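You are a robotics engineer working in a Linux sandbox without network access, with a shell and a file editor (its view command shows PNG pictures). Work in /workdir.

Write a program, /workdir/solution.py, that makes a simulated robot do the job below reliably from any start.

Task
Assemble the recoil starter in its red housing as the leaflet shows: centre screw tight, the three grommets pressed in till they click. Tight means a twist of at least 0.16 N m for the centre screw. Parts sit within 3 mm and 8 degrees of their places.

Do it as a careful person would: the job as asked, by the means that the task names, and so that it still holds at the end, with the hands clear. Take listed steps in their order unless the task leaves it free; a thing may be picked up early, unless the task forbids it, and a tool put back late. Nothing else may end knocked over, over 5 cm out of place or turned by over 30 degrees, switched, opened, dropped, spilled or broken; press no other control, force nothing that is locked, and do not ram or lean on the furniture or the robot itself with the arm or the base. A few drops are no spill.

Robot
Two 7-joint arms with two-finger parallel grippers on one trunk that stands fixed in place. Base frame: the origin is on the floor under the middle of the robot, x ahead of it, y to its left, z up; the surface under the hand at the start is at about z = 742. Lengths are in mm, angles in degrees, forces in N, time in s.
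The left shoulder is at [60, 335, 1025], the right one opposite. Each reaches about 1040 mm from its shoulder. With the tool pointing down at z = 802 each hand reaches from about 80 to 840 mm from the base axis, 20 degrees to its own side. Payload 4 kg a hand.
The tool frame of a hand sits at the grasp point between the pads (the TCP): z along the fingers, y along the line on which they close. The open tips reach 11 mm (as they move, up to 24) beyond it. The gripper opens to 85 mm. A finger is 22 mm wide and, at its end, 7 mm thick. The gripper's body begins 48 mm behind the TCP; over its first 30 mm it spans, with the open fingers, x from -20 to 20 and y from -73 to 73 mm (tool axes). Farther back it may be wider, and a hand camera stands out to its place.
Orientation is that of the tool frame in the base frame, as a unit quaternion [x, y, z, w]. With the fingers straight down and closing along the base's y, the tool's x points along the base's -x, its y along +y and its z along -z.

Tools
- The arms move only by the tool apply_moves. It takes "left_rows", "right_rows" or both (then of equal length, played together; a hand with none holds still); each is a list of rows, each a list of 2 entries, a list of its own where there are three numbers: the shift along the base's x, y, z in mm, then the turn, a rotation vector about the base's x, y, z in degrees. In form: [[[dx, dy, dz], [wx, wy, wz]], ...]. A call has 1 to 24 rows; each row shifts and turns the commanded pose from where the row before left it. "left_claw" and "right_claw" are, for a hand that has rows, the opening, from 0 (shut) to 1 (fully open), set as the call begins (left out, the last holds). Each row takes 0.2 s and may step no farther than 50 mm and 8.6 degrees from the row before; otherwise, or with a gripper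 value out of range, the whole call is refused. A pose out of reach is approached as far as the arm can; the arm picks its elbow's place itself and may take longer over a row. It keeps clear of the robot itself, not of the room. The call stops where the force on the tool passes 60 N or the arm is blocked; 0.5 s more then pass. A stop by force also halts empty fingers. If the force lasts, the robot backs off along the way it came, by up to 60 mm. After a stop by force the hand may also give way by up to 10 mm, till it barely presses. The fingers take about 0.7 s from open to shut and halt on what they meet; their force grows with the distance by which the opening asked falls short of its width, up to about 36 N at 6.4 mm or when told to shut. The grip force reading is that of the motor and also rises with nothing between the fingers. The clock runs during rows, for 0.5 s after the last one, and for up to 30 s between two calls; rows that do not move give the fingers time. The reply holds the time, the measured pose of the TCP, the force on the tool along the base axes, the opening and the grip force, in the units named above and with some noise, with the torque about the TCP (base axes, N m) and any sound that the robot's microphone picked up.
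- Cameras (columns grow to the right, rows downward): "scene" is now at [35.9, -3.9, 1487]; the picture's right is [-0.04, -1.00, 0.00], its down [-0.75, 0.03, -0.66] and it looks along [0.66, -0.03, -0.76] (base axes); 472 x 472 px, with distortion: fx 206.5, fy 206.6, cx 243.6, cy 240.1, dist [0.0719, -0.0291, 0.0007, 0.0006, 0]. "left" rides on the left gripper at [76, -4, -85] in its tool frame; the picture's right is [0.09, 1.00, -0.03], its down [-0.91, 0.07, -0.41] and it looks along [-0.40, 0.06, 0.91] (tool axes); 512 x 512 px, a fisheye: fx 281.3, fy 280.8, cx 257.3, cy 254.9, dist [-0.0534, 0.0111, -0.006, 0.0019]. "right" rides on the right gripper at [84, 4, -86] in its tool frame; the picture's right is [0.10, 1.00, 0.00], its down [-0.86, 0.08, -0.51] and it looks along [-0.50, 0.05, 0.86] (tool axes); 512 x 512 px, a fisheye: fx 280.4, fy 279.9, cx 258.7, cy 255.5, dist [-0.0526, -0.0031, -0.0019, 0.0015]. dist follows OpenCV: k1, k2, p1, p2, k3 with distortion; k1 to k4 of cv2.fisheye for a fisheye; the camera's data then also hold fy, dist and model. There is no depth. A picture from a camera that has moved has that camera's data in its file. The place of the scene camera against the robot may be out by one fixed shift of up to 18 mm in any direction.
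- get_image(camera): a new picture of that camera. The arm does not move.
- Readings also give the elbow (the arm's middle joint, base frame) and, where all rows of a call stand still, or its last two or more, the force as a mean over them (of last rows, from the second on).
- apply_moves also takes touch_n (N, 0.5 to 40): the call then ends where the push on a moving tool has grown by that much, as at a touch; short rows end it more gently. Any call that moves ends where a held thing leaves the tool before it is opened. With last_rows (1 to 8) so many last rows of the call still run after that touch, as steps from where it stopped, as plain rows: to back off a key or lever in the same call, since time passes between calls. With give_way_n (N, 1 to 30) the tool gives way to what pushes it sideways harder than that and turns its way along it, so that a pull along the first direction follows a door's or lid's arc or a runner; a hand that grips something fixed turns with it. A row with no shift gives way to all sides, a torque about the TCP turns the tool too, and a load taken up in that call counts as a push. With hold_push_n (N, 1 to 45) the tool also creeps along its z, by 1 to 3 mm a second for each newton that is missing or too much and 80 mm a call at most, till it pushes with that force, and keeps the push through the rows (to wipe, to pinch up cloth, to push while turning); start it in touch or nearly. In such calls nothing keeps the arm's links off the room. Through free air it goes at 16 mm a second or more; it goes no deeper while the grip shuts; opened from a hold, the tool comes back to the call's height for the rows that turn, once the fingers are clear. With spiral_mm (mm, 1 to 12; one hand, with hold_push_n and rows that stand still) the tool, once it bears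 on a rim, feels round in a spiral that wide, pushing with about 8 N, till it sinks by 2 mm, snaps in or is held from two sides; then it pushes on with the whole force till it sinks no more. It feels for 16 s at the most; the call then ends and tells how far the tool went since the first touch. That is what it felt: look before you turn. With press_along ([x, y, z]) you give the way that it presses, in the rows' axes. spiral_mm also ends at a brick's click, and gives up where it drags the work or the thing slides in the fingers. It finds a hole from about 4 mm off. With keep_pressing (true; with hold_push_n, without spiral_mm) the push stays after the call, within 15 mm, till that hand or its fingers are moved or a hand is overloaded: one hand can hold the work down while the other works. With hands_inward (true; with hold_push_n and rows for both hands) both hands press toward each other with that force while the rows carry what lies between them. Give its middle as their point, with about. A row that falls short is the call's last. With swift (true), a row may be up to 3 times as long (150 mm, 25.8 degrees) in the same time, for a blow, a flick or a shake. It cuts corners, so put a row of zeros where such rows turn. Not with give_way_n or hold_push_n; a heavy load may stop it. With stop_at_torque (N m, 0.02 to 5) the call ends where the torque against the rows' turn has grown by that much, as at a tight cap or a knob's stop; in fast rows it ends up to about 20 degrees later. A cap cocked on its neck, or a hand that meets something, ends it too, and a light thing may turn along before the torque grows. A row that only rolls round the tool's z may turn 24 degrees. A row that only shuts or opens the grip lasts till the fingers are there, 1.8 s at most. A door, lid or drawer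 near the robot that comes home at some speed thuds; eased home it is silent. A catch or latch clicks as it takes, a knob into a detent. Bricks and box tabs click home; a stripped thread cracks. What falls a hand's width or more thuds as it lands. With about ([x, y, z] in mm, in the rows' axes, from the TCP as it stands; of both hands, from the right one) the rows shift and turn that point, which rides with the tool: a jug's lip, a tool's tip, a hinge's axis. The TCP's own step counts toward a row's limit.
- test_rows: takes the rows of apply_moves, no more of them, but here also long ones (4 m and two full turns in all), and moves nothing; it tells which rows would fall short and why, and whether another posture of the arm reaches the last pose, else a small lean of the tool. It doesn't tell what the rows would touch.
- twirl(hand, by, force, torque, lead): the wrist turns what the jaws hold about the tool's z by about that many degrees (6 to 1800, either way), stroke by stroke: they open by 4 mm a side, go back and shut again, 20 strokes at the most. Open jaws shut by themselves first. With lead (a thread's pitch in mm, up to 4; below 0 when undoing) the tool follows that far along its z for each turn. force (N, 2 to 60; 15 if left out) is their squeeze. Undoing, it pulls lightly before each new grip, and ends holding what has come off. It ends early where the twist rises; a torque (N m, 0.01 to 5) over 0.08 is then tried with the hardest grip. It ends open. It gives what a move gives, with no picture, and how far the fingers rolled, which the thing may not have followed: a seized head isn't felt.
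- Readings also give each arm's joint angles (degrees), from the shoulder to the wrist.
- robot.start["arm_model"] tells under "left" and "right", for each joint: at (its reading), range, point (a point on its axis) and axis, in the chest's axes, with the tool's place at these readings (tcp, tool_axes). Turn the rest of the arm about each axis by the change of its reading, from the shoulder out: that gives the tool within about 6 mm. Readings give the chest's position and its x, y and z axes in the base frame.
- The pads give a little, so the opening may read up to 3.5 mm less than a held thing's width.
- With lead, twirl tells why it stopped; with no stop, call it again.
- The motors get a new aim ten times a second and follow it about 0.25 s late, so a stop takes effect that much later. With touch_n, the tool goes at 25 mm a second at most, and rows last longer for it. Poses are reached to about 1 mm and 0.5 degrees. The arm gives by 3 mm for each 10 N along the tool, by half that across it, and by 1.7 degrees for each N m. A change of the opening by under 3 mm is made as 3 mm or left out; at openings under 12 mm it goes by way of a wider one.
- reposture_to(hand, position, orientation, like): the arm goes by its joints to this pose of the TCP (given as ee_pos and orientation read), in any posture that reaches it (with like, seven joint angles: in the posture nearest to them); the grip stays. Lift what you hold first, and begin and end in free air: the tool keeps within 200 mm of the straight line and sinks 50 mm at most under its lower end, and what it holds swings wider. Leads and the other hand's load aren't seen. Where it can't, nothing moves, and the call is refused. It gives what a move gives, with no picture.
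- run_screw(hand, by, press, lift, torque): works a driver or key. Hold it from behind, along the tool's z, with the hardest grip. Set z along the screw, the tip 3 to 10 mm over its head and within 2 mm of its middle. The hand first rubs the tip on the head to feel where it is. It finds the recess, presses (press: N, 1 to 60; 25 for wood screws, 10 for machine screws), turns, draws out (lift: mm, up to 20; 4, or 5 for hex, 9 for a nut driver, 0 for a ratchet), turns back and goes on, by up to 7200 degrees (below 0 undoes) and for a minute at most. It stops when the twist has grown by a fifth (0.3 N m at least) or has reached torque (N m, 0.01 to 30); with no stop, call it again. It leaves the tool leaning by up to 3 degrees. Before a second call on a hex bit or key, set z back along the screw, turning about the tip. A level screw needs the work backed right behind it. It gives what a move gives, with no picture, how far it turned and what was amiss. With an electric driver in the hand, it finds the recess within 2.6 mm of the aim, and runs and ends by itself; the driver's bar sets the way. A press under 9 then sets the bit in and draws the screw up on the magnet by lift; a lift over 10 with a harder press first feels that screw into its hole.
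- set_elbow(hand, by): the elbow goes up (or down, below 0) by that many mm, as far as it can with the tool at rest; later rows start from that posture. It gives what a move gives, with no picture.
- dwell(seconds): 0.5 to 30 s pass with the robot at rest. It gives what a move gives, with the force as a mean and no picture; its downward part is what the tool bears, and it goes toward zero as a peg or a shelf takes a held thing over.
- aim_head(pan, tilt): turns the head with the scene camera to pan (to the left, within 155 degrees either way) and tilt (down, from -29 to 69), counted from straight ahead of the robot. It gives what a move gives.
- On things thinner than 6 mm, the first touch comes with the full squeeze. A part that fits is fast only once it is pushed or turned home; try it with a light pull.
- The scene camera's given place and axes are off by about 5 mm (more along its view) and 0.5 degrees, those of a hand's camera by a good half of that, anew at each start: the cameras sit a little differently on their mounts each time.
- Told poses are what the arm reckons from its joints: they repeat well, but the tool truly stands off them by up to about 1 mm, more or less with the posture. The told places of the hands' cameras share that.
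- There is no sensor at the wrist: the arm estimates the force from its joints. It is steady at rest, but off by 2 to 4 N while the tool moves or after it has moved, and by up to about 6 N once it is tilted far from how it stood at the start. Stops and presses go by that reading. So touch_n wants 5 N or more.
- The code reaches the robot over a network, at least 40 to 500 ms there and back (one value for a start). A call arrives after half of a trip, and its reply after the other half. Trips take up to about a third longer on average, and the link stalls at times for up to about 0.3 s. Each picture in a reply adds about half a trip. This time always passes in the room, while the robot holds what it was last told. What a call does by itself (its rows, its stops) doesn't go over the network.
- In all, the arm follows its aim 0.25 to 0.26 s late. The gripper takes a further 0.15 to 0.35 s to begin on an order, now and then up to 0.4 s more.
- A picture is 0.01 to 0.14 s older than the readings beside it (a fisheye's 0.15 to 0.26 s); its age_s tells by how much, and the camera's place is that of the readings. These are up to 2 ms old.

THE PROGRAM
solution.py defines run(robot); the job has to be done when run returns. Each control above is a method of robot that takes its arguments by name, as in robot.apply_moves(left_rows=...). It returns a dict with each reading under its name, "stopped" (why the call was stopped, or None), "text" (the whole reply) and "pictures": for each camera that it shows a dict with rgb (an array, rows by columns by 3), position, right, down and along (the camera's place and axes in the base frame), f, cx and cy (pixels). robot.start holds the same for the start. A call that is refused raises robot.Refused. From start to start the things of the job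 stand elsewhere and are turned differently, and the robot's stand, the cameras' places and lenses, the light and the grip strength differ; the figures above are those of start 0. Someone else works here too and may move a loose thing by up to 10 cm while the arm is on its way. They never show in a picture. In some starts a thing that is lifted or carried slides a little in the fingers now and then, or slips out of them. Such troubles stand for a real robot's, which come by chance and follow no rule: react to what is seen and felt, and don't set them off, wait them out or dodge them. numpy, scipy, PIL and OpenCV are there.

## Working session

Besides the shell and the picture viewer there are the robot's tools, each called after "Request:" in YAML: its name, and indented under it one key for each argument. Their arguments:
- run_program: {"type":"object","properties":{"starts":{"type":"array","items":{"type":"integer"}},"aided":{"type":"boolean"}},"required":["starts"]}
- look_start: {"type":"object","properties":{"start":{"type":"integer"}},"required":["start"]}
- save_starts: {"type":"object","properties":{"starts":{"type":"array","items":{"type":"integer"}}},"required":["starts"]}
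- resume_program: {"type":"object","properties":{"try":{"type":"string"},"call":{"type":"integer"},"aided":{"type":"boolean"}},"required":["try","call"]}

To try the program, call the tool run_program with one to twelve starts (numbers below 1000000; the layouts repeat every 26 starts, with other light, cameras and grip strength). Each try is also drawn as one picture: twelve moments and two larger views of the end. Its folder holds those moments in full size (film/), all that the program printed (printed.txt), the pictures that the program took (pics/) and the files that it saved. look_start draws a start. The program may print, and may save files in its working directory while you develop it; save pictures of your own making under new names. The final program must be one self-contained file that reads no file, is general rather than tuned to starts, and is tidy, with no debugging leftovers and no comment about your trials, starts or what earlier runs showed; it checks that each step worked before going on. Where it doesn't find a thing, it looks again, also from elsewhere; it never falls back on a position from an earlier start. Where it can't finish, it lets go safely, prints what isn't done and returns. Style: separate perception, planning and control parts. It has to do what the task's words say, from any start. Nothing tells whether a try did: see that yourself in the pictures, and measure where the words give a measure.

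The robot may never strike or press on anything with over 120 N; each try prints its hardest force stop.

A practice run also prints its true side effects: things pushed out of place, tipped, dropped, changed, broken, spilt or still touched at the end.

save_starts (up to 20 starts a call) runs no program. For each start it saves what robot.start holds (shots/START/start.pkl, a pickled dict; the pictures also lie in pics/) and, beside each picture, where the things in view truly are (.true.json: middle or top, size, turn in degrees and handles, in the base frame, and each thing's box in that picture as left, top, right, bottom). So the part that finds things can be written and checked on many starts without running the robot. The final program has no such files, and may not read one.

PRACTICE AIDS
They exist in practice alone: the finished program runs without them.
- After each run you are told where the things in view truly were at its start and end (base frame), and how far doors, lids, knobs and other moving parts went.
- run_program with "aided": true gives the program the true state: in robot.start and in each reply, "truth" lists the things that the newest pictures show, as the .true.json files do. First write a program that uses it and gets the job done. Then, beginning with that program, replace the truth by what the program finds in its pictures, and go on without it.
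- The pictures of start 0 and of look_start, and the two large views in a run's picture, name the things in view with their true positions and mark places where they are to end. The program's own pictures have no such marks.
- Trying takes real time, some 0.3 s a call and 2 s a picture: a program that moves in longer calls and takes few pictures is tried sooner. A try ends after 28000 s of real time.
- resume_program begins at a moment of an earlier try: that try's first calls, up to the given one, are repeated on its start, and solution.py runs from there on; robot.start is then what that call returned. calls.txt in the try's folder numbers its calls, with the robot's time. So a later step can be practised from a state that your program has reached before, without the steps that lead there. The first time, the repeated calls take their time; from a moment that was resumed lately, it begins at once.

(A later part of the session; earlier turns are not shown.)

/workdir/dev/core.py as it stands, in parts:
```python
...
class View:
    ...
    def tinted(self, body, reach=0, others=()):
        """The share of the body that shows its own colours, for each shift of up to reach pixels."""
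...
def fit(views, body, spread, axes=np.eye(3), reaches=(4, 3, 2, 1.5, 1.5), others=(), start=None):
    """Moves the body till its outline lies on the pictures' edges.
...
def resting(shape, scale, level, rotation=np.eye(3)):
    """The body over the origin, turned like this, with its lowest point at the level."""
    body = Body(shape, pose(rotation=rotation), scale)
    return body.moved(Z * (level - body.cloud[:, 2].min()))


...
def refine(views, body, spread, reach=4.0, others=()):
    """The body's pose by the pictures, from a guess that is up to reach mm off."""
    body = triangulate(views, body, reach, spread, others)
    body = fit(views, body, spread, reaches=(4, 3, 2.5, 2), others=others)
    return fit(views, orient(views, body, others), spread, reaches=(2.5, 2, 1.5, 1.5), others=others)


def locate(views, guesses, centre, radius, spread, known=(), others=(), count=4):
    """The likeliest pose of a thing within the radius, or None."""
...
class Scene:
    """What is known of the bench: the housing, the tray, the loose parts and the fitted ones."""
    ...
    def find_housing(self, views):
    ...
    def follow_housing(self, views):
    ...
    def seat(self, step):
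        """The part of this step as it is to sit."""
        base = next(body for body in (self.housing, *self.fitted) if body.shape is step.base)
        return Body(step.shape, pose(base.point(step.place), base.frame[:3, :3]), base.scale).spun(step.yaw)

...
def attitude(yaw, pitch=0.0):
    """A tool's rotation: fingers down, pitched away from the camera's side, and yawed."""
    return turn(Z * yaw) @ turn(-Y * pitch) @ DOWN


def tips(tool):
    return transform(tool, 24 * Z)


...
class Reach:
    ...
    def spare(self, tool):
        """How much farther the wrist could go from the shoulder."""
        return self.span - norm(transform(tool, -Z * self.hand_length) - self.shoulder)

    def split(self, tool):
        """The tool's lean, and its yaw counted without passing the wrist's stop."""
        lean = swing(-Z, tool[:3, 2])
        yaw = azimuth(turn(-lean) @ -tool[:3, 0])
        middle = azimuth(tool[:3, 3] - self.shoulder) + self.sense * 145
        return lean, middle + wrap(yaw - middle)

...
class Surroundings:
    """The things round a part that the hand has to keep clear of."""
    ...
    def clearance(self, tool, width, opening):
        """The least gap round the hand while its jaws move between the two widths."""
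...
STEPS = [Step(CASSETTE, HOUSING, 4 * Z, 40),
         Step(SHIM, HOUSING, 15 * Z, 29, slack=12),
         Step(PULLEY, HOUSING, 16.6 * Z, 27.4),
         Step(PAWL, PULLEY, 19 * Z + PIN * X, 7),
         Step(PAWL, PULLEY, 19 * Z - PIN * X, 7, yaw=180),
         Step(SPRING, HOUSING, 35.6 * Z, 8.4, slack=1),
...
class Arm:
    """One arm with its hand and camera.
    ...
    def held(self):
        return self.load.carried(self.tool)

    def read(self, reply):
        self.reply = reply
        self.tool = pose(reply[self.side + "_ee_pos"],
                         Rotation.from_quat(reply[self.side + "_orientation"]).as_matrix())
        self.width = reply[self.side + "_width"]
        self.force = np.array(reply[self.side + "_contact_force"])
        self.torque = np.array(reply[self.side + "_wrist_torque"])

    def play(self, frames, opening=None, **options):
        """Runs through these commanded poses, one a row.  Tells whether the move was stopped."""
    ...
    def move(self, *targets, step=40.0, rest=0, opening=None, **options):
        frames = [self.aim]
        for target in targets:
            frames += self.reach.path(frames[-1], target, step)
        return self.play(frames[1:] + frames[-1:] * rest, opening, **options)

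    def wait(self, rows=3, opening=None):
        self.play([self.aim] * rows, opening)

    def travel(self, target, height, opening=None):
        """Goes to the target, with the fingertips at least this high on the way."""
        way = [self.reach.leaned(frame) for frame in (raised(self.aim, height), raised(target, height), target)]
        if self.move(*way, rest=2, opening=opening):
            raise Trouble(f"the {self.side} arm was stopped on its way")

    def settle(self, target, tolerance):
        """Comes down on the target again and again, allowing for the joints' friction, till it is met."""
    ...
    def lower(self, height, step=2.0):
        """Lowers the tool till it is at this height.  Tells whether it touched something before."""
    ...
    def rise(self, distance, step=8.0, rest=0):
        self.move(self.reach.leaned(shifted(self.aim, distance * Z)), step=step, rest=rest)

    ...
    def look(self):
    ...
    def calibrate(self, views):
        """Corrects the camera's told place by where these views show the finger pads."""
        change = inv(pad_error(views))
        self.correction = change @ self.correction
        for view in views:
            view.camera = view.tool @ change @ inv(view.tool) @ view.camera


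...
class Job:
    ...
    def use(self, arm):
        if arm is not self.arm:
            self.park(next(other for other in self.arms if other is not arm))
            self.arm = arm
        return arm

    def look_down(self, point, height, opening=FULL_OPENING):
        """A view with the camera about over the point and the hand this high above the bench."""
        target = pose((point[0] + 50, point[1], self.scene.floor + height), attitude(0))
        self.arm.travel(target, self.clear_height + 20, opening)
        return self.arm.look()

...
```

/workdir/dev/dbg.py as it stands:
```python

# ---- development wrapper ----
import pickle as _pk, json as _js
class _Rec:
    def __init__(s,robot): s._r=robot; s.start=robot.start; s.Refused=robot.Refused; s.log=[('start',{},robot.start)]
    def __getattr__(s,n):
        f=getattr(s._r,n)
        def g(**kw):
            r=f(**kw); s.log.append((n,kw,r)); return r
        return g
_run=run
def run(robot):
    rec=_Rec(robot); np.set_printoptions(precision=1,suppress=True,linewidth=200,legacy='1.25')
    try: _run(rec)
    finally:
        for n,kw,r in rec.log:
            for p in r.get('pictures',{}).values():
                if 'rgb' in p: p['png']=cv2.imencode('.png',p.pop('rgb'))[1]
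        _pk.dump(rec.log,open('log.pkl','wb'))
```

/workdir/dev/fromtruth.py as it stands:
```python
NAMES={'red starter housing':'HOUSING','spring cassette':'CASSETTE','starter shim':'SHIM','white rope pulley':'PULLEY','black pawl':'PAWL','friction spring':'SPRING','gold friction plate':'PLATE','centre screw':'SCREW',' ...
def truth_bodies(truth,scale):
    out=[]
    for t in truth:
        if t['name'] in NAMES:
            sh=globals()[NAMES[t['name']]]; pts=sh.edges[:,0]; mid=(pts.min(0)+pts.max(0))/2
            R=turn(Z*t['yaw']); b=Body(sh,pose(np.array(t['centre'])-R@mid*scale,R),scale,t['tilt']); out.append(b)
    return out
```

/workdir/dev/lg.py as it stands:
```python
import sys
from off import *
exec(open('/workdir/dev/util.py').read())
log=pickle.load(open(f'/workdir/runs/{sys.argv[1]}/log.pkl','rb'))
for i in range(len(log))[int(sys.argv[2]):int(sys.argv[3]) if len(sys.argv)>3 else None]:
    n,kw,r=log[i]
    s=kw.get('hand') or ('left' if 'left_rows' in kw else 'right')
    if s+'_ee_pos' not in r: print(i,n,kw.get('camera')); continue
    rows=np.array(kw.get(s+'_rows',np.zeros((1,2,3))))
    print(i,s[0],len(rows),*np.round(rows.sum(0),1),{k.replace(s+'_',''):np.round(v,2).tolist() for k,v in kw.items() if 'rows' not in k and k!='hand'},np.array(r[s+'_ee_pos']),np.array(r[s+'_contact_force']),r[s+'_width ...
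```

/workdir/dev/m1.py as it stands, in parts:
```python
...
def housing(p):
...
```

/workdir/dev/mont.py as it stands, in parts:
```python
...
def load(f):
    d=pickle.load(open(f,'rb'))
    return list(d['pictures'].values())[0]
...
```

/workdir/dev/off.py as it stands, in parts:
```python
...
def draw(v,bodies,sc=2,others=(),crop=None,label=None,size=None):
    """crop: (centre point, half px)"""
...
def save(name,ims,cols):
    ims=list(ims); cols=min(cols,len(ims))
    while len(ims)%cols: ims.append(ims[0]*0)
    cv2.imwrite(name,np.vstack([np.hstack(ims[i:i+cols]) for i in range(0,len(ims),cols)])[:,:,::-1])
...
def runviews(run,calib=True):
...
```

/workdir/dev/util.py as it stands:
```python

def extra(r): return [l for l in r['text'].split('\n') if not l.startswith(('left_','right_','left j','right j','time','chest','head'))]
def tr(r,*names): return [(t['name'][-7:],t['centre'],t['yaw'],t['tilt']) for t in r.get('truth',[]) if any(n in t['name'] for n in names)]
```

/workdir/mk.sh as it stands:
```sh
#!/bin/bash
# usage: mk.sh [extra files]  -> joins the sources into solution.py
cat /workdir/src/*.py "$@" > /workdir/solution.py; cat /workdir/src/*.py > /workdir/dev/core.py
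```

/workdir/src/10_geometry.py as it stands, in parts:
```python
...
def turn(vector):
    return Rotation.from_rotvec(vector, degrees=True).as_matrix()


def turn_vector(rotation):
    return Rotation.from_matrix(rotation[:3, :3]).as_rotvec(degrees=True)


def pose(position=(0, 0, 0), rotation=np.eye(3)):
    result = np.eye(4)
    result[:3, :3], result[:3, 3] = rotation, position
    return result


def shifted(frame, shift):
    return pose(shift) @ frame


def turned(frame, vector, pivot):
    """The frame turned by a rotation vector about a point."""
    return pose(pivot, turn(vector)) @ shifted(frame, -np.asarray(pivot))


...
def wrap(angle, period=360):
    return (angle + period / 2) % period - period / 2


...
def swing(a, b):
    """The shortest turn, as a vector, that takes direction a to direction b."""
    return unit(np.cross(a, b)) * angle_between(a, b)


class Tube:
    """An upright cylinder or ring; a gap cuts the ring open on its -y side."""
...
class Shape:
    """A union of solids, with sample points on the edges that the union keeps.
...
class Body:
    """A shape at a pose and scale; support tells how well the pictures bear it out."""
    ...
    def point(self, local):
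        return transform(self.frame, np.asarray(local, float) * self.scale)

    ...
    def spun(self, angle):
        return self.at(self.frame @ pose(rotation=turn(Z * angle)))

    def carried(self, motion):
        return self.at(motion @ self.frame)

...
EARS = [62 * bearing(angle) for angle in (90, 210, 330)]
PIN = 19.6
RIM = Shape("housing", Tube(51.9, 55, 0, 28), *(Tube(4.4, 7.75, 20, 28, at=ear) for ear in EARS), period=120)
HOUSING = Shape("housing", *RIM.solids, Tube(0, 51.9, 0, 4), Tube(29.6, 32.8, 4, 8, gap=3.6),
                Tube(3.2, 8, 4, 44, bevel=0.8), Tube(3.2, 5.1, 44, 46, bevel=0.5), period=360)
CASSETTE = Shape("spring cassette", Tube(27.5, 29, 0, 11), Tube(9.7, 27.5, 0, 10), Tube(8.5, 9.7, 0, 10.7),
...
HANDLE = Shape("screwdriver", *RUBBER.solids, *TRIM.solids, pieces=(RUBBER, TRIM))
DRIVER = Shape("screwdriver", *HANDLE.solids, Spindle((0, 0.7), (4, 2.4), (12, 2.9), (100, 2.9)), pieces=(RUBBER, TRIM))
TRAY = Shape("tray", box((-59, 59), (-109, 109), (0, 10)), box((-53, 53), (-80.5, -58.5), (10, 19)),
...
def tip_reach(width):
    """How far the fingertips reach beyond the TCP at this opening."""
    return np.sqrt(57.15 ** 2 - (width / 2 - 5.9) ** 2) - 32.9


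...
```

View /tmp/a.png

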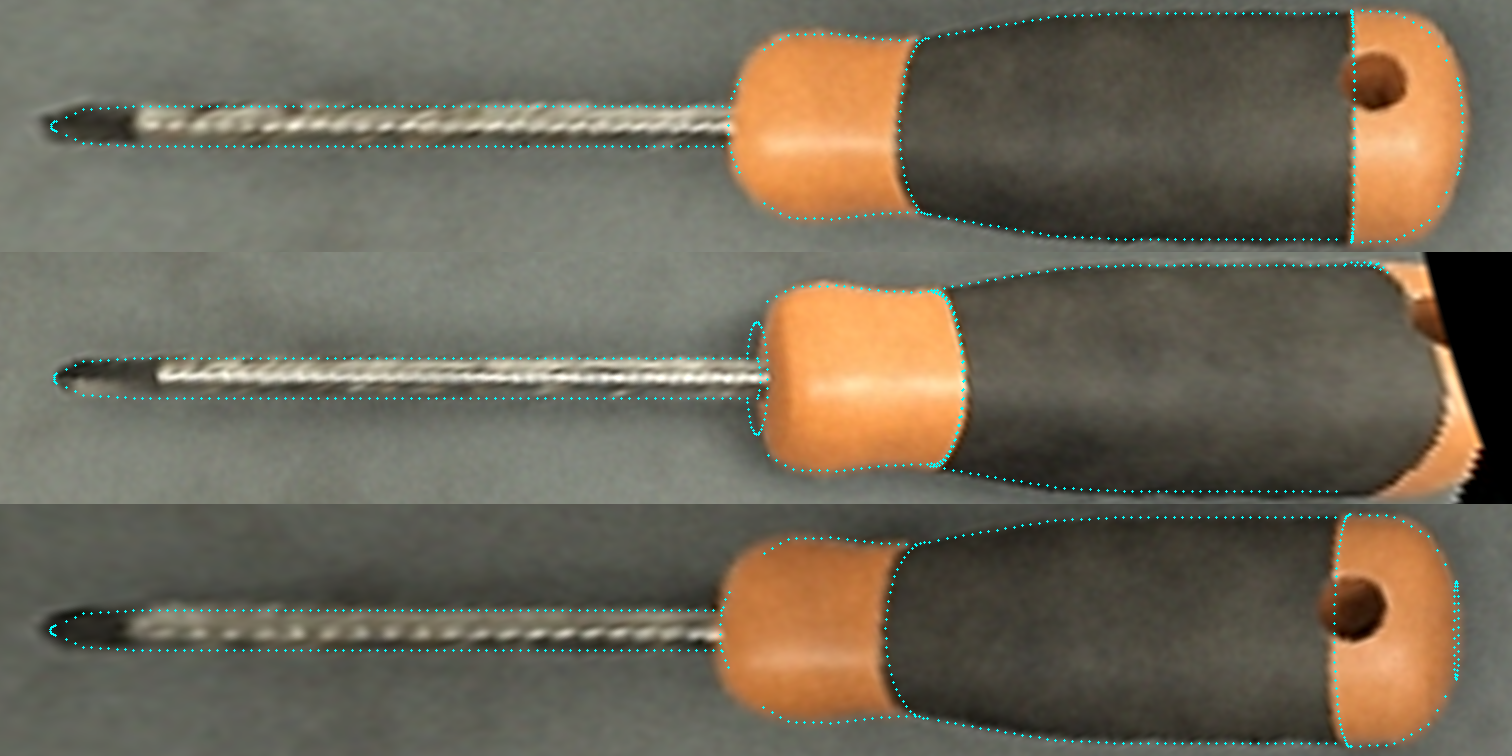

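```bash
cd /workdir; sed -i 's/Spindle((0, 0.7), (4, 2.4), (12, 2.9), (100, 2.9)), pieces/Spindle((-1, 0.7), (3, 2.4), (12, 2.9), (100, 2.9)), pieces/' src/10_geometry.py; cat > dev/exp6.py <<'E'

def run(robot):
    job=Job(robot); views=[]; scene=job.scene
    for arm, spots in zip(job.arms[::-1], (((570, 0), (600, 60), (520, 60)),((520, 100), (650, 120), (660, 0)))):
        job.use(arm)
        views += [job.look_down(spot, 173, opening) for spot, opening in zip(spots, (55, 70, 85))]
        arm.calibrate(views[-3:])
    scene.find_housing(views)
    for step in STEPS[:8]: scene.seated.append(scene.seat(step).carried(inv(scene.housing.frame)))
    g=[resting(DRIVER,1.0,scene.floor-1,turn(Z*yaw)@turn(Y*86.5)) for yaw in range(0,360,10)]
    d=locate(views[3:],[replace(b,shape=HANDLE) for b in g],(700,60),300,(5,5,3,2,2,3,4))
    d=fit(views[3:],replace(d,shape=DRIVER),(2,2,2,1,1,1,1)); print(d.position,d.axis,d.scale,d.support)
    grip=pose(Z*160*d.scale,attitude(0,38))@pose((0,0,3-tip_reach(32)))
    tools=[d.spun(a).frame@grip for a in range(360)]
    pick=min((t for t in tools if t[2,2]<0),key=lambda t:abs(abs(t[2,1])-0.17)+(t[0,0]-t[0,2])*0.05)
    print(arm.reach.split(pick),arm.reach.spare(pick),Surroundings(d,[],scene.floor).clearance(pick,34,44))
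    arm.travel(shifted(pick,40*Z),job.clear_height+20,44); arm.look()
    arm.settle(shifted(pick,24*Z),0.6); print(arm.lower(pick[2,3]),tips(arm.tool)-tips(pick)); arm.wait(6,0); v=arm.look(); print(arm.width,arm.force)
    arm.load=d.carried(inv(v.tool))
    def chk(v):
        v.held=[]; p=fit([v],arm.load.carried(v.tool),(2,1.5,1,1,3,1),v.tool[:3,:3],reaches=(8,6,4,3,2,1.5,1.5)); l=p.carried(inv(v.tool))
        print('load',l.position,l.position-arm.load.position,l.point(160*Z)-arm.load.point(160*Z),round(l.support,2),arm.width); arm.load=l; v.held=[p]
    chk(v); arm.rise(40,step=5,rest=2); chk(arm.look())
    def work(yaw,h):
        R=attitude(yaw,38); R=turn(swing(R@arm.load.axis,Z))@R
        return pose(scene.housing.point(50.8*Z)+h*Z-R@arm.load.point(-Z),R)
    arm.travel(work(130,20),scene.floor+240); vs=[arm.look()]; print(arm.reply['left_joint angles'])
    arm.move(work(190,20),work(190,12),rest=2); vs.append(arm.look()); print(arm.reply['left_joint angles']); chk(vs[0]); chk(vs[1]); scene.follow_housing(vs)
    r=job.arms[1]; r.travel(pose(scene.housing.position+(70,-100,75),attitude(0)),job.clear_height+20,85)
    t=work(190,3); aim=t
    for _ in range(3):
        arm.move(shifted(aim,6*Z)); arm.move(aim,step=2,rest=2); miss=arm.held.position-arm.load.carried(t).position; print('miss',miss)
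        if norm(miss[:2])<0.4: break
        aim=shifted(aim,-0.85*miss)
    arm.look(); r.look()
    print(arm.lower(t[2,3]-12,step=1),arm.held.point(-Z)-scene.housing.point(50.8*Z),arm.force); arm.look(); r.look()
    print('call',len(robot.log)-1,np.round(arm.load.frame,4).tolist(),arm.load.scale,scene.housing.point(50.8*Z))
E
./mk.sh dev/util.py dev/exp6.py dev/dbg.py
```

```text
(no output)
```

Request:
resume_program:
  try: "015_start53"
  call: 457
  aided: true

```text
start 53: the program crashed; ended at 1045 s after 14 calls; force stops 0; side effects: none; picture: runs/017_start53/film.png
truly, at the start (base frame, mm): red starter housing middle [540.0, 53.0, 762.0], turned -114.0 degrees; spring cassette middle [534.0, 364.0, 745.0], turned -40.0 degrees; starter shim middle [590.0, -65.0, 756.0], turned -86.0 degrees; white rope pulley middle [619.0, 250.0, 752.0], turned -99.0 degrees; black pawl middle [681.0, -50.0, 753.0], turned 9.0 degrees; black pawl middle [638.0, -84.0, 753.0], turned -15.0 degrees; friction spring middle [609.0, -111.0, 753.0], turned -121.0 degrees; gold friction plate middle [489.0, 195.0, 744.0], turned -75.0 degrees; centre screw middle [676.0, -101.0, 757.0], turned -84.0 degrees; rubber grommet middle [523.0, -65.0, 758.0], turned -87.0 degrees; rubber grommet middle [509.0, -123.0, 757.0], turned -107.0 degrees; rubber grommet middle [542.0, -141.0, 757.0], turned -82.0 degrees; new filter middle [492.0, 475.0, 764.0], turned -56.0 degrees; scrap tray middle [657.0, 447.0, 755.0], turned -80.0 degrees; cross screwdriver middle [726.0, 45.0, 754.0], turned -74.0 degrees; orange ring nut middle [619.0, -321.0, 750.0], turned -37.0 degrees
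truly, at the end (base frame, mm): red starter housing middle [525.0, 55.0, 762.0], turned 95.0 degrees; white rope pulley middle [532.0, 56.0, 768.0], turned -85.0 degrees; black pawl middle [681.0, -50.0, 753.0], turned 9.0 degrees; gold friction plate middle [532.0, 56.0, 786.0], turned 159.0 degrees; centre screw middle [532.0, 56.0, 780.0], turned -166.0 degrees; rubber grommet middle [523.0, -65.0, 758.0], turned -87.0 degrees; rubber grommet middle [472.0, 51.0, 768.0], turned 86.0 degrees; rubber grommet middle [569.0, 8.0, 771.0], turned 102.0 degrees; cross screwdriver middle [726.0, 45.0, 754.0], turned -74.0 degrees; recoil starter leaflet middle [888.0, 105.0, 882.0], turned -85.0 degrees; iron impeller middle [507.0, -420.0, 753.0], turned -41.0 degrees; cream diffuser middle [496.0, -566.0, 765.0], turned -31.0 degrees; red neck ring middle [598.0, -401.0, 742.0]; orange ring nut middle [619.0, -321.0, 750.0], turned -37.0 degrees; grey hose tail middle [724.0, -323.0, 762.0], turned -121.0 degrees; blue pump casing middle [702.0, -526.0, 774.0], turned -87.0 degrees
Traceback (most recent call last):
  File "solution.py", line 1353, in run
    try: _run(rec)
         ~~~~^^^^^
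  File "solution.py", line 1311, in run
    for step in STEPS[:8]: scene.seated.append(scene.seat(step).carried(inv(scene.housing.frame)))
                                               ~~~~~~~~~~^^^^^^
  File "solution.py", line 824, in seat
    base = next(body for body in (self.housing, *self.fitted) if body.shape is step.base)
  File "solution.py", line 824, in <genexpr>
    base = next(body for body in (self.housing, *self.fitted) if body.shape is step.base)
                                                                 ^^^^^^^^^^
AttributeError: 'NoneType' object has no attribute 'shape'
```

```bash
cd /workdir/dev; cat > a7.py <<'E'
from off import *
V,log=runviews('017_start53'); ks=sorted(V)
ims=[draw(V[k],[],sc=375/512,label=str(k)) for k in (ks[6],ks[7],ks[9],ks[-1])]+[draw(V[k],[],crop=((532,56,790),35),size=375,label=str(k)) for k in ks[-4:]]
save('/tmp/a.png',ims,4)
E
python a7.py
```

```text
Traceback (most recent call last):
  File "/workdir/dev/a7.py", line 3, in <module>
    ims=[draw(V[k],[],sc=375/512,label=str(k)) for k in (ks[6],ks[7],ks[9],ks[-1])]+[draw(V[k],[],crop=((532,56,790),35),size=375,label=str(k)) for k in ks[-4:]]
                                                         ~~^^^
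IndexError: list index out of range
```

View /tmp/a.png

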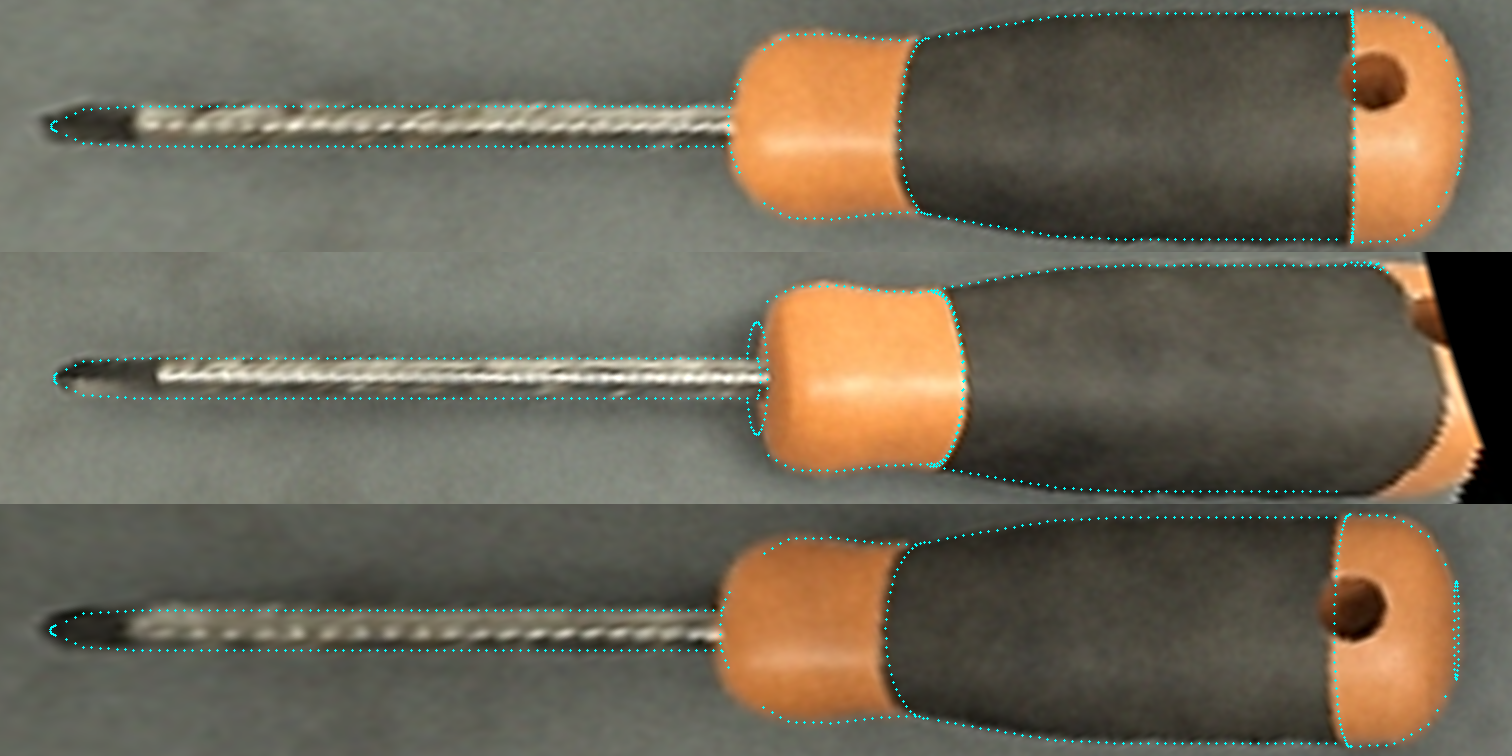

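```bash
cd /workdir/dev; cat > a8.py <<'E'
from off import *
V,log=runviews('017_start53'); views=list(V.values())
guesses=[resting(RIM,scale,742).spun(yaw) for scale in (.9,.96,1.02,1.08) for yaw in (0,40,80)]
rim=locate(views,guesses,np.mean([v.eye for v in views],0),350,(10,10,10,0,0,10,5),count=2)
print(rim.position,rim.yaw,rim.scale,rim.support)
sc=Scene(); sc.housing=replace(rim,shape=HOUSING)
for step in STEPS[:8]: sc.seated.append(sc.seat(step).carried(inv(sc.housing.frame)))
r=refine(views,rim,(10,10,10,0,0,10,5),others=sc.fitted); print(r.position,r.yaw,r.scale,r.support,[v.tinted(r,0,sc.fitted).item() for v in views])
E
python a8.py
```

```text
[532.28  55.91 740.3 ] 94.2945935249201 0.9660810745785778 0.5033739339062292
[532.1   55.59 741.41] 94.44423172475942 0.961367622480621 0.5942317210189425 [0.4426229508196721, 0.6666666666666666, 0.7246376811594203, 0.7971014492753623, 0.6290322580645161, 0.8888888888888888]
```

```bash
cd /workdir; python - <<'E'
s=open('src/10_geometry.py').read()
s=s.replace('''RIM = Shape("housing", Tube(51.9, 55, 0, 28), *(Tube(4.4, 7.75, 20, 28, at=ear) for ear in EARS), period=120)
''','''LIP = Shape("housing", Tube(51.9, 55, 26, 28))
RIM = Shape("housing", Tube(51.9, 55, 0, 28), *(Tube(4.4, 7.75, 20, 28, at=ear) for ear in EARS),
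            period=120, pieces=(LIP,))
''').replace("bevel=0.5), period=360)","bevel=0.5), period=360, pieces=(LIP,))")
open('src/10_geometry.py','w').write(s)
E
./mk.sh dev/util.py dev/exp6.py dev/dbg.py; cd dev; python a8.py
```

```text
[532.28  55.91 740.31] 94.28901628785307 0.9660247560216951 0.5571813051627862
[532.1   55.59 741.42] 94.44741228826 0.9613807181160469 0.5971967247194486 [0.5111111111111111, 0.5128205128205128, 0.7555555555555555, 0.7333333333333333, 0.7777777777777778, 0.9473684210526315]
```

Request:
resume_program:
  try: "015_start53"
  call: 457
  aided: true

```text
start 53: the program ran to its end; ended at 1113 s after 42 calls; force stops 0; side effects: rs driver is still touched; picture: runs/018_start53/film.png
truly, at the start (base frame, mm): red starter housing middle [540.0, 53.0, 762.0], turned -114.0 degrees; spring cassette middle [534.0, 364.0, 745.0], turned -40.0 degrees; starter shim middle [590.0, -65.0, 756.0], turned -86.0 degrees; white rope pulley middle [619.0, 250.0, 752.0], turned -99.0 degrees; black pawl middle [681.0, -50.0, 753.0], turned 9.0 degrees; black pawl middle [638.0, -84.0, 753.0], turned -15.0 degrees; friction spring middle [609.0, -111.0, 753.0], turned -121.0 degrees; gold friction plate middle [489.0, 195.0, 744.0], turned -75.0 degrees; centre screw middle [676.0, -101.0, 757.0], turned -84.0 degrees; rubber grommet middle [523.0, -65.0, 758.0], turned -87.0 degrees; rubber grommet middle [509.0, -123.0, 757.0], turned -107.0 degrees; rubber grommet middle [542.0, -141.0, 757.0], turned -82.0 degrees; new filter middle [492.0, 475.0, 764.0], turned -56.0 degrees; scrap tray middle [657.0, 447.0, 755.0], turned -80.0 degrees; cross screwdriver middle [726.0, 45.0, 754.0], turned -74.0 degrees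; orange ring nut middle [619.0, -321.0, 750.0], turned -37.0 degrees
truly, at the end (base frame, mm): red starter housing middle [525.0, 55.0, 762.0], turned 95.0 degrees; white rope pulley middle [532.0, 56.0, 768.0], turned -85.0 degrees; black pawl middle [681.0, -50.0, 753.0], turned 9.0 degrees; gold friction plate middle [532.0, 56.0, 786.0], turned 159.0 degrees; centre screw middle [532.0, 56.0, 780.0], turned -166.0 degrees; rubber grommet middle [523.0, -65.0, 758.0], turned -87.0 degrees; rubber grommet middle [472.0, 51.0, 768.0], turned 86.0 degrees; rubber grommet middle [569.0, 8.0, 771.0], turned 102.0 degrees; cross screwdriver middle [545.0, 49.0, 902.0], turned -29.0 degrees; orange ring nut middle [619.0, -321.0, 750.0], turned -37.0 degrees; grey hose tail middle [724.0, -323.0, 762.0], turned -121.0 degrees; red neck ring middle [598.0, -401.0, 742.0]; iron impeller middle [507.0, -420.0, 753.0], turned -41.0 degrees; recoil starter leaflet middle [888.0, 105.0, 882.0], turned -85.0 degrees
[752.6 -51.4 742.4] [-0.3  1.   0.1] 0.9937990920425057 0.7215925562100147
(array([-44.4, -20. ,   0. ]), 101.04901881434506) 169.73227230019984 -0.8855730358757228
False [ 0.1 -0.2 -0.3]
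33.6 [-2.8  4.6 -2.3]
load [ 96.2  -3.8 146.3] [-1.3 -3.3  0.6] [-1.2 -0.5  0.6] 0.68 33.6
load [ 96.4  -3.9 146.3] [ 0.1 -0.1 -0. ] [-0.1  0.2  0.2] 0.7 33.6
[38.2, 58.8, 12.8, 26.7, 0.5, 117.4, 19.9]
[35.4, 58.4, 10.3, 26.7, -1.9, 117.4, 12.6]
load [ 96.6  -4.  146.2] [ 0.2 -0.1 -0.1] [-0.1  0.1  0.1] 0.74 33.2
load [ 96.4  -3.9 146.3] [-0.1  0.   0.1] [-0.  0.  0.] 0.73 33.2
  housing [-0.4 -1.3 -1.2] -0.2 0.71
miss [ 36.4 -20.   13.7]
miss [ 32.4 -18.   12.6]
miss [ 32.2 -17.8  12.6]
False [ 32.7 -18.3  15.3] [ 0.3  1.1 -2.9]
call 42 [[-0.7728, 0.1507, -0.6164, 96.4496], [0.1736, 0.9845, 0.0231, -3.9454], [0.6104, -0.0891, -0.7871, 146.2911], [0.0, 0.0, 0.0, 1.0]] 0.9937990920425057 [532.1  54.3 787.9]
```

```bash
cd /workdir/dev; python lg.py 018_start53 21 27 | cut -c1-150; cd ..; cat > dev/exp7.py <<'E'

def setup(robot):
    arm,r=Arm(robot,'left'),Arm(robot,'right')
    F=np.array([[-0.7728, 0.1507, -0.6164, 96.4496], [0.1736, 0.9845, 0.0231, -3.9454], [0.6104, -0.0891, -0.7871, 146.2911], [0.0, 0.0, 0.0, 1.0]])
    arm.load=Body(DRIVER,F,0.9938); return arm,r
def run(robot):
    arm,r=setup(robot); head=np.array([532.3,55.3,788.5])
    def work(yaw,h,head=head):
        R=attitude(yaw,38); R=turn(swing(R@arm.load.axis,Z))@R
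        return pose(head+h*Z-R@arm.load.point(-Z),R)
    arm.travel(work(20,20),980); print(arm.reply['left_joint angles'])
    def test(*ts):
        ch=[arm.aim,*ts]; rows=[[(b-a)[:3,3].tolist(),turn_vector(b@inv(a)).tolist()] for a,b in zip(ch,ch[1:])]
        q=robot.test_rows(left_rows=rows); print({k:str(v)[:230] for k,v in q.items() if k not in('truth','pictures','text')})
    test(*[work(20-10*i,20) for i in range(14)])
    test(*[work(20-10*i,20,np.array([676,37,797])) for i in range(14)])
    for y in (-30,-50,70):
        arm.move(work(y,20),rest=2); print(y,arm.reply['left_joint angles'],arm.held.point(-Z)-head); arm.look()
    r.travel(pose(head+(130,-110,30),attitude(0)),850,85)
    t=work(70,3); aim=t
    for _ in range(3):
        arm.move(shifted(aim,6*Z)); arm.move(aim,step=2,rest=2); miss=arm.held.position-arm.load.carried(t).position; print('miss',miss)
        if norm(miss[:2])<0.4: break
        aim=shifted(aim,-0.85*miss)
    arm.look(); r.look()
    print(arm.lower(t[2,3]-12,step=1),arm.held.point(-Z)-head,arm.force); arm.look(); r.look()
E
sed -i 's/head+(130,-110,30)/head+(150,-150,0)/' dev/exp7.py; ./mk.sh dev/util.py dev/exp7.py dev/dbg.py
```

```text
21 l 6 [0. 0. 0.] [-0. -0.  0.] {'claw': 0.0} [702.2 114.9 766.9] [-2.8  4.6 -2.3] 33.6 []
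22 get_image left
23 l 11 [ 0.  0. 40.] [0. 0. 0.] {} [702.6 115.  806.6] [-4.4  3.5 -2.7] 33.6 []
24 get_image left
25 l 21 [-164.9  -67.4  181. ] [63.6 39.4 26.2] {} [537.4  47.  986.8] [-0.4 -0.3 -0.9] 33.2 []
26 get_image left
```

Request:
resume_program:
  try: "018_start53"
  call: 480
  aided: true

```text
start 53: the program ran to its end; ended at 1111 s after 21 calls; force stops 0; side effects: rs driver is still touched; picture: runs/019_start53/film.png
truly, at the start (base frame, mm): red starter housing middle [540.0, 53.0, 762.0], turned -114.0 degrees; spring cassette middle [534.0, 364.0, 745.0], turned -40.0 degrees; starter shim middle [590.0, -65.0, 756.0], turned -86.0 degrees; white rope pulley middle [619.0, 250.0, 752.0], turned -99.0 degrees; black pawl middle [681.0, -50.0, 753.0], turned 9.0 degrees; black pawl middle [638.0, -84.0, 753.0], turned -15.0 degrees; friction spring middle [609.0, -111.0, 753.0], turned -121.0 degrees; gold friction plate middle [489.0, 195.0, 744.0], turned -75.0 degrees; centre screw middle [676.0, -101.0, 757.0], turned -84.0 degrees; rubber grommet middle [523.0, -65.0, 758.0], turned -87.0 degrees; rubber grommet middle [509.0, -123.0, 757.0], turned -107.0 degrees; rubber grommet middle [542.0, -141.0, 757.0], turned -82.0 degrees; new filter middle [492.0, 475.0, 764.0], turned -56.0 degrees; scrap tray middle [657.0, 447.0, 755.0], turned -80.0 degrees; cross screwdriver middle [726.0, 45.0, 754.0], turned -74.0 degrees; orange ring nut middle [619.0, -321.0, 750.0], turned -37.0 degrees
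truly, at the end (base frame, mm): red starter housing middle [525.0, 55.0, 762.0], turned 95.0 degrees; white rope pulley middle [532.0, 56.0, 768.0], turned -85.0 degrees; black pawl middle [681.0, -50.0, 753.0], turned 9.0 degrees; gold friction plate middle [532.0, 56.0, 786.0], turned 159.0 degrees; centre screw middle [532.0, 56.0, 780.0], turned -166.0 degrees; rubber grommet middle [523.0, -65.0, 758.0], turned -87.0 degrees; rubber grommet middle [472.0, 51.0, 768.0], turned 86.0 degrees; rubber grommet middle [569.0, 8.0, 771.0], turned 102.0 degrees; cross screwdriver middle [532.0, 52.0, 885.0], turned -93.0 degrees; grey hose tail middle [724.0, -323.0, 762.0], turned -121.0 degrees; orange ring nut middle [619.0, -321.0, 750.0], turned -37.0 degrees; recoil starter leaflet middle [888.0, 105.0, 882.0], turned -85.0 degrees; red neck ring middle [598.0, -401.0, 742.0]; iron impeller middle [507.0, -420.0, 753.0], turned -41.0 degrees; blue pump casing middle [702.0, -526.0, 774.0], turned -87.0 degrees
[30.3, 29.9, -30.8, 96.5, 60.5, 64.6, 72.0]
{'stopped': 'None', 'left hand would fall short': 'row 11, 12, 13, 14 (row 11: joint 7 at its end (1 is at the shoulder); short by 1.0 mm and 4.0 degrees; another posture of the arm reaches the last pose)'}
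{'stopped': 'None', 'left hand would fall short': 'row 10, 11, 12, 13, 14 (row 10: joint 7 at its end (1 is at the shoulder); short by 3.0 mm and 10.0 degrees; another posture of the arm reaches the last pose)'}
-30 [-5.6, 20.4, -46.5, 115.4, 60.1, 20.6, 124.2] [-1.  -1.7 20.3]
-50 [-28.4, 33.8, -70.4, 112.3, 52.3, 24.0, 159.6] [-0.6 -0.1 20. ]
70 [41.6, 50.2, -18.6, 54.6, 44.3, 101.5, 53.1] [ 0.6 -0.9 20. ]
miss [ 0.7 -1.   0.1]
miss [-0.   0.1  0.3]
True [ 0.   0.9 -5. ] [-2.5  1.2  0. ]
```

```bash
cd /workdir/dev; cat > a7.py <<'E'
from off import *
V,log=runviews('019_start53',calib=False); ks=sorted(V)
ims=[draw(V[k],[],sc=375/512,label=str(k)) for k in (ks[-2],ks[-1])]+[draw(V[k],[],crop=((532,56,790),35),size=375,label=str(k)) for k in ks[-4:]]
save('/tmp/a.png',[ims[i] for i in (0,2,4,1,3,5)],3)
E
python a7.py
```

```text
(no output)
```

View /tmp/a.png

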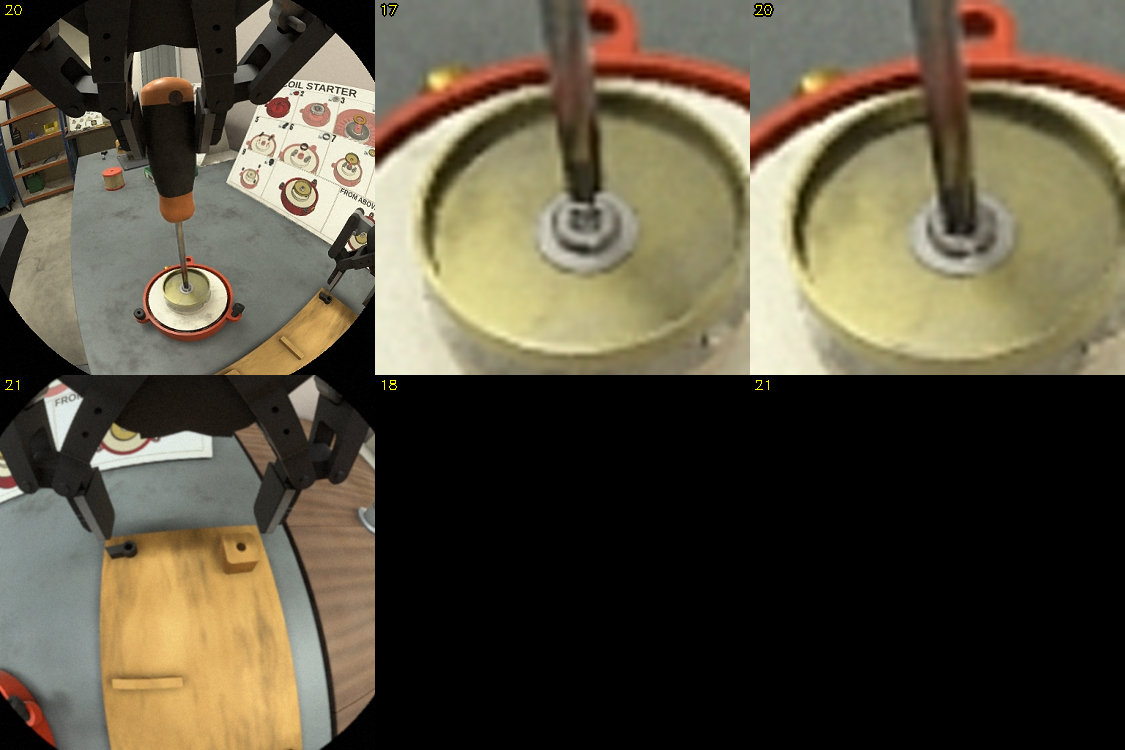

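```bash
cd /workdir; sed -n '1,5p' dev/exp7.py > dev/exp8.py; cat >> dev/exp8.py <<'E'
def run(robot):
    arm,r=setup(robot); head=np.array([532.3,55.3,788.5])
    r.travel(pose((420,-380,1000),attitude(0)),860,85)
    def push(f):
        for _ in range(5):
            if abs(arm.force[2]-f)<2: break
            arm.move(shifted(arm.aim,-Z*(f-arm.force[2])/2.5),step=2,rest=1)
    def show(k):
        t=tr(robot.get_image(camera='left'),'housing','centre screw'); tip=arm.held.point(-Z)
        T=(arm.torque+np.cross(arm.tool[:3,3]-tip,arm.force)/1000)
        print(k,tip-head,arm.force.round(),round(T[2]*100),len(t)>1 and (int(t[0][2]),int(wrap(t[1][2]-t[0][2]))),*[e[:50] for e in extra(arm.reply)])
    show('a'); push(22); show('b')
    for k in range(24):
        arm.play([turned(arm.aim,-Z*2.5*i,head) for i in (1,2,2)]); show(k)
E
./mk.sh dev/util.py dev/exp8.py dev/dbg.py
```

```text
(no output)
```

Request:
resume_program:
  try: "019_start53"
  call: 499
  aided: true

```text
start 53: the program ran to its end; ended at 1160 s after 54 calls; force stops 0; side effects: rs driver is still touched; picture: runs/020_start53/film.png
truly, at the start (base frame, mm): red starter housing middle [540.0, 53.0, 762.0], turned -114.0 degrees; spring cassette middle [534.0, 364.0, 745.0], turned -40.0 degrees; starter shim middle [590.0, -65.0, 756.0], turned -86.0 degrees; white rope pulley middle [619.0, 250.0, 752.0], turned -99.0 degrees; black pawl middle [681.0, -50.0, 753.0], turned 9.0 degrees; black pawl middle [638.0, -84.0, 753.0], turned -15.0 degrees; friction spring middle [609.0, -111.0, 753.0], turned -121.0 degrees; gold friction plate middle [489.0, 195.0, 744.0], turned -75.0 degrees; centre screw middle [676.0, -101.0, 757.0], turned -84.0 degrees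; rubber grommet middle [523.0, -65.0, 758.0], turned -87.0 degrees; rubber grommet middle [509.0, -123.0, 757.0], turned -107.0 degrees; rubber grommet middle [542.0, -141.0, 757.0], turned -82.0 degrees; new filter middle [492.0, 475.0, 764.0], turned -56.0 degrees; scrap tray middle [657.0, 447.0, 755.0], turned -80.0 degrees; cross screwdriver middle [726.0, 45.0, 754.0], turned -74.0 degrees; orange ring nut middle [619.0, -321.0, 750.0], turned -37.0 degrees
truly, at the end (base frame, mm): red starter housing middle [527.0, 57.0, 762.0], turned 87.0 degrees; white rope pulley middle [534.0, 57.0, 768.0], turned -92.0 degrees; black pawl middle [681.0, -50.0, 753.0], turned 9.0 degrees; black pawl middle [528.0, 76.0, 777.0], turned 81.0 degrees; gold friction plate middle [534.0, 56.0, 786.0], turned 150.0 degrees; centre screw middle [534.0, 56.0, 780.0], turned 156.0 degrees; rubber grommet middle [523.0, -65.0, 758.0], turned -87.0 degrees; rubber grommet middle [474.0, 59.0, 768.0], turned 79.0 degrees; rubber grommet middle [564.0, 4.0, 771.0], turned 95.0 degrees; cross screwdriver middle [529.0, 56.0, 884.0], turned 121.0 degrees; iron impeller middle [507.0, -420.0, 753.0], turned -41.0 degrees; cream diffuser middle [496.0, -566.0, 765.0], turned -31.0 degrees; red neck ring middle [598.0, -401.0, 742.0]; orange ring nut middle [619.0, -321.0, 750.0], turned -37.0 degrees; recoil starter leaflet middle [888.0, 105.0, 882.0], turned -85.0 degrees; grey hose tail middle [724.0, -323.0, 762.0], turned -121.0 degrees
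a [-0.1  0.9 -5. ] [-2.  1.  0.] -21 (95, 99) stopped in row 14 (left hand): the force on the to
b [ 0.5  1.4 -5.2] [-5.  1. 21.] -30 (95, 99)
0 [ 1.3  1.1 -5.1] [-3.  3. 20.] -8 (95, 99)
1 [ 1.7  1.1 -5.1] [-3.  2. 20.] -15 (95, 99)
2 [ 2.5  1.  -5.3] [-4.  1. 19.] -26 (95, 99)
3 [ 2.9  0.4 -5.2] [-5.  1. 18.] -44 (95, 99)
4 [ 3.3  0.5 -5.4] [-4.  1. 19.] -21 (95, 99)
5 [ 3.4  0.3 -5.3] [-4.  2. 19.] -28 (95, 99)
6 [ 4.   0.2 -5.2] [-5.  0. 19.] -10 (95, 99)
7 [ 4.  -0.3 -5.3] [-4.  0. 17.] -14 (95, 99)
8 [ 4.5 -0.5 -5.2] [-4.  1. 18.] -33 (95, 99)
9 [ 4.9 -1.1 -5.1] [-4.  2. 18.] -36 (95, 99)
10 [ 5.4 -1.2 -5.2] [-2.  3. 17.] -28 (95, 99)
11 [ 5.7 -1.5 -4.9] [-2.  1. 19.] -6 (95, 99)
12 [ 6.1 -1.8 -4.8] [-2.  3. 19.] -31 (95, 99)
13 [ 6.1 -2.1 -6. ] [-5.  2. 18.] -22 (95, 101)
14 [ 6.3 -2.3 -5.6] [-4.  3. 17.] -22 (95, 96)
15 [ 6.1 -3.2 -5.6] [-3.  1. 15.] 5 (94, 95)
16 [ 6.4 -3.6 -5.6] [-3.  2. 15.] -20 (94, 94)
17 [ 6.2 -3.9 -5.5] [-4.  2. 16.] -18 (94, 91)
18 [ 6.1 -4.3 -5.4] [-4.  2. 16.] -2 (94, 86)
19 [ 6.2 -4.2 -5.2] [-6.  3. 18.] 10 (94, 81)
20 [ 6.  -4.4 -5.5] [-4.  3. 18.] 13 (94, 76)
21 [ 5.3 -4.8 -5.6] [-6.  2. 17.] 25 (94, 71)
22 [ 5.7 -5.5 -5.9] [-6.  2. 16.] 56 (92, 68)
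23 [ 5.3 -4.8 -6.2] [-5.  2. 19.] 45 (87, 69)
```

```bash
cd /workdir; sed -n '1,5p' dev/exp7.py > dev/exp8.py; cat >> dev/exp8.py <<'E'
def run(robot):
    arm,r=setup(robot); head=np.array([532.3,55.3,788.5])
    r.travel(pose((420,-380,1000),attitude(0)),860,85)
    def step(a,f):
        tip=arm.held.point(-Z); d=(head-tip)*0.5; d[2]=-(f-arm.force[2])/4
        arm.move(shifted(turned(arm.aim,-Z*a,arm.load.carried(arm.aim).point(-Z)),d),step=2,rest=1)
        return round(100*(arm.torque+np.cross(arm.tool[:3,3]-arm.held.point(-Z),arm.force)/1000)[2])
    def show(T):
        t=tr(robot.get_image(camera='left'),'housing','centre screw'); tip=arm.held.point(-Z)
        print(round(arm.reach.split(arm.tool)[1]),tip-head,arm.force.round(),round(np.mean(T)),round(np.std(T)),len(t)>1 and (int(t[0][2]),int(wrap(t[1][2]-t[0][2]))),*[e[:50] for e in extra(arm.reply)])
    show([step(0,15) for _ in range(3)])
    show([step(-5,15) for _ in range(5)])
    for k in range(12):
        f=20 if k<8 else 36
        step(7,f); show([step(0.3,f) for _ in range(8)])
        if k in (3,7,11):
            step(-7,f); show([step(-0.3,f) for _ in range(8)]); step(9,f)
    arm.rise(30,rest=2); head[2]+=10
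    for k in range(4):
        T=[]
        for _ in range(8):
            arm.move(turned(arm.aim,Z*3,head),rest=1); T.append(100*(arm.torque+np.cross(arm.tool[:3,3]-arm.held.point(-Z),arm.force)/1000)[2])
        show(T)
E
./mk.sh dev/util.py dev/exp8.py dev/dbg.py
```

```text
(no output)
```

Request:
resume_program:
  try: "019_start53"
  call: 499
  aided: true

```text
start 53: the program ran to its end; ended at 1332 s after 201 calls; force stops 0; side effects: rs driver is still touched; picture: runs/021_start53/film.png
truly, at the start (base frame, mm): red starter housing middle [540.0, 53.0, 762.0], turned -114.0 degrees; spring cassette middle [534.0, 364.0, 745.0], turned -40.0 degrees; starter shim middle [590.0, -65.0, 756.0], turned -86.0 degrees; white rope pulley middle [619.0, 250.0, 752.0], turned -99.0 degrees; black pawl middle [681.0, -50.0, 753.0], turned 9.0 degrees; black pawl middle [638.0, -84.0, 753.0], turned -15.0 degrees; friction spring middle [609.0, -111.0, 753.0], turned -121.0 degrees; gold friction plate middle [489.0, 195.0, 744.0], turned -75.0 degrees; centre screw middle [676.0, -101.0, 757.0], turned -84.0 degrees; rubber grommet middle [523.0, -65.0, 758.0], turned -87.0 degrees; rubber grommet middle [509.0, -123.0, 757.0], turned -107.0 degrees; rubber grommet middle [542.0, -141.0, 757.0], turned -82.0 degrees; new filter middle [492.0, 475.0, 764.0], turned -56.0 degrees; scrap tray middle [657.0, 447.0, 755.0], turned -80.0 degrees; cross screwdriver middle [726.0, 45.0, 754.0], turned -74.0 degrees; orange ring nut middle [619.0, -321.0, 750.0], turned -37.0 degrees
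truly, at the end (base frame, mm): red starter housing middle [527.0, 66.0, 762.0], turned 60.0 degrees; white rope pulley middle [534.0, 62.0, 768.0], turned -120.0 degrees; black pawl middle [681.0, -50.0, 753.0], turned 9.0 degrees; gold friction plate middle [534.0, 63.0, 786.0], turned 116.0 degrees; centre screw middle [534.0, 62.0, 780.0], turned 115.0 degrees; rubber grommet middle [523.0, -65.0, 758.0], turned -87.0 degrees; rubber grommet middle [482.0, 92.0, 768.0], turned 51.0 degrees; rubber grommet middle [537.0, 2.0, 771.0], turned 67.0 degrees; cross screwdriver middle [525.0, 46.0, 888.0], turned 58.0 degrees; iron impeller middle [507.0, -420.0, 753.0], turned -41.0 degrees; cream diffuser middle [496.0, -566.0, 765.0], turned -31.0 degrees; red neck ring middle [598.0, -401.0, 742.0]; orange ring nut middle [619.0, -321.0, 750.0], turned -37.0 degrees; recoil starter leaflet middle [888.0, 105.0, 882.0], turned -85.0 degrees; grey hose tail middle [724.0, -323.0, 762.0], turned -121.0 degrees; blue pump casing middle [702.0, -526.0, 774.0], turned -87.0 degrees
70 [-0.2  1.  -4.9] [-4.  2. 11.] -19 2 (95, 99)
95 [ 0.2 -0.4 -6.2] [-2.  1. 14.] -19 10 (95, 114)
86 [ 0.7  0.  -6.2] [-4.  0. 20.] -41 3 (94, 105)
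76 [ 0.6 -0.2 -6.2] [ 0. -1. 19.] -21 8 (94, 97)
67 [ 0.1 -0.6 -6.5] [ 0. -0. 21.] -19 2 (94, 88)
58 [-0.8 -0.2 -6.3] [-0. -1. 20.] -10 4 (93, 79)
66 [-0.5  1.  -6.4] [-2.  0. 21.] -15 4 (93, 80)
49 [-0.1 -0.3 -6.3] [-1.  2. 20.] -7 6 (92, 72)
39 [-0.4 -1.  -6.4] [-2.  1. 20.] 2 5 (90, 64)
30 [-0.9 -0.2 -6.5] [-0.  1. 20.] -21 5 (82, 63)
21 [-0.2  0.5 -6.5] [-5.  2. 21.] 13 9 (74, 62)
30 [ 0.3  0.1 -6.4] [-3.  1. 21.] -32 5 (74, 62)
12 [-0.2 -1.1 -7. ] [-4. -1. 36.] 7 7 (67, 61)
2 [-0.1 -0.1 -8.3] [-4.  2. 35.] 11 10 (65, 58)
-7 [  0.6  -0.2 -10.6] [-8.  2. 36.] 11 7 (64, 57)
-16 [ -0.4  -0.1 -12.5] [-5.  2. 34.] 7 7 (62, 55)
-8 [  0.3   0.1 -13.2] [-8.  2. 36.] -14 11 (62, 55)
7 [-13.8   4.9 -19.5] [-5.  2. -5.] -20 12 (60, 55)
31 [-15.1  -0.7 -20.5] [-2.  1. -2.] -33 13 (60, 55)
55 [-13.   -6.8 -20. ] [-3.  2. -2.] -31 14 (60, 55)
79 [ -9.8 -10.9 -20.1] [ 0.  0. -2.] -10 13 (60, 55)
```

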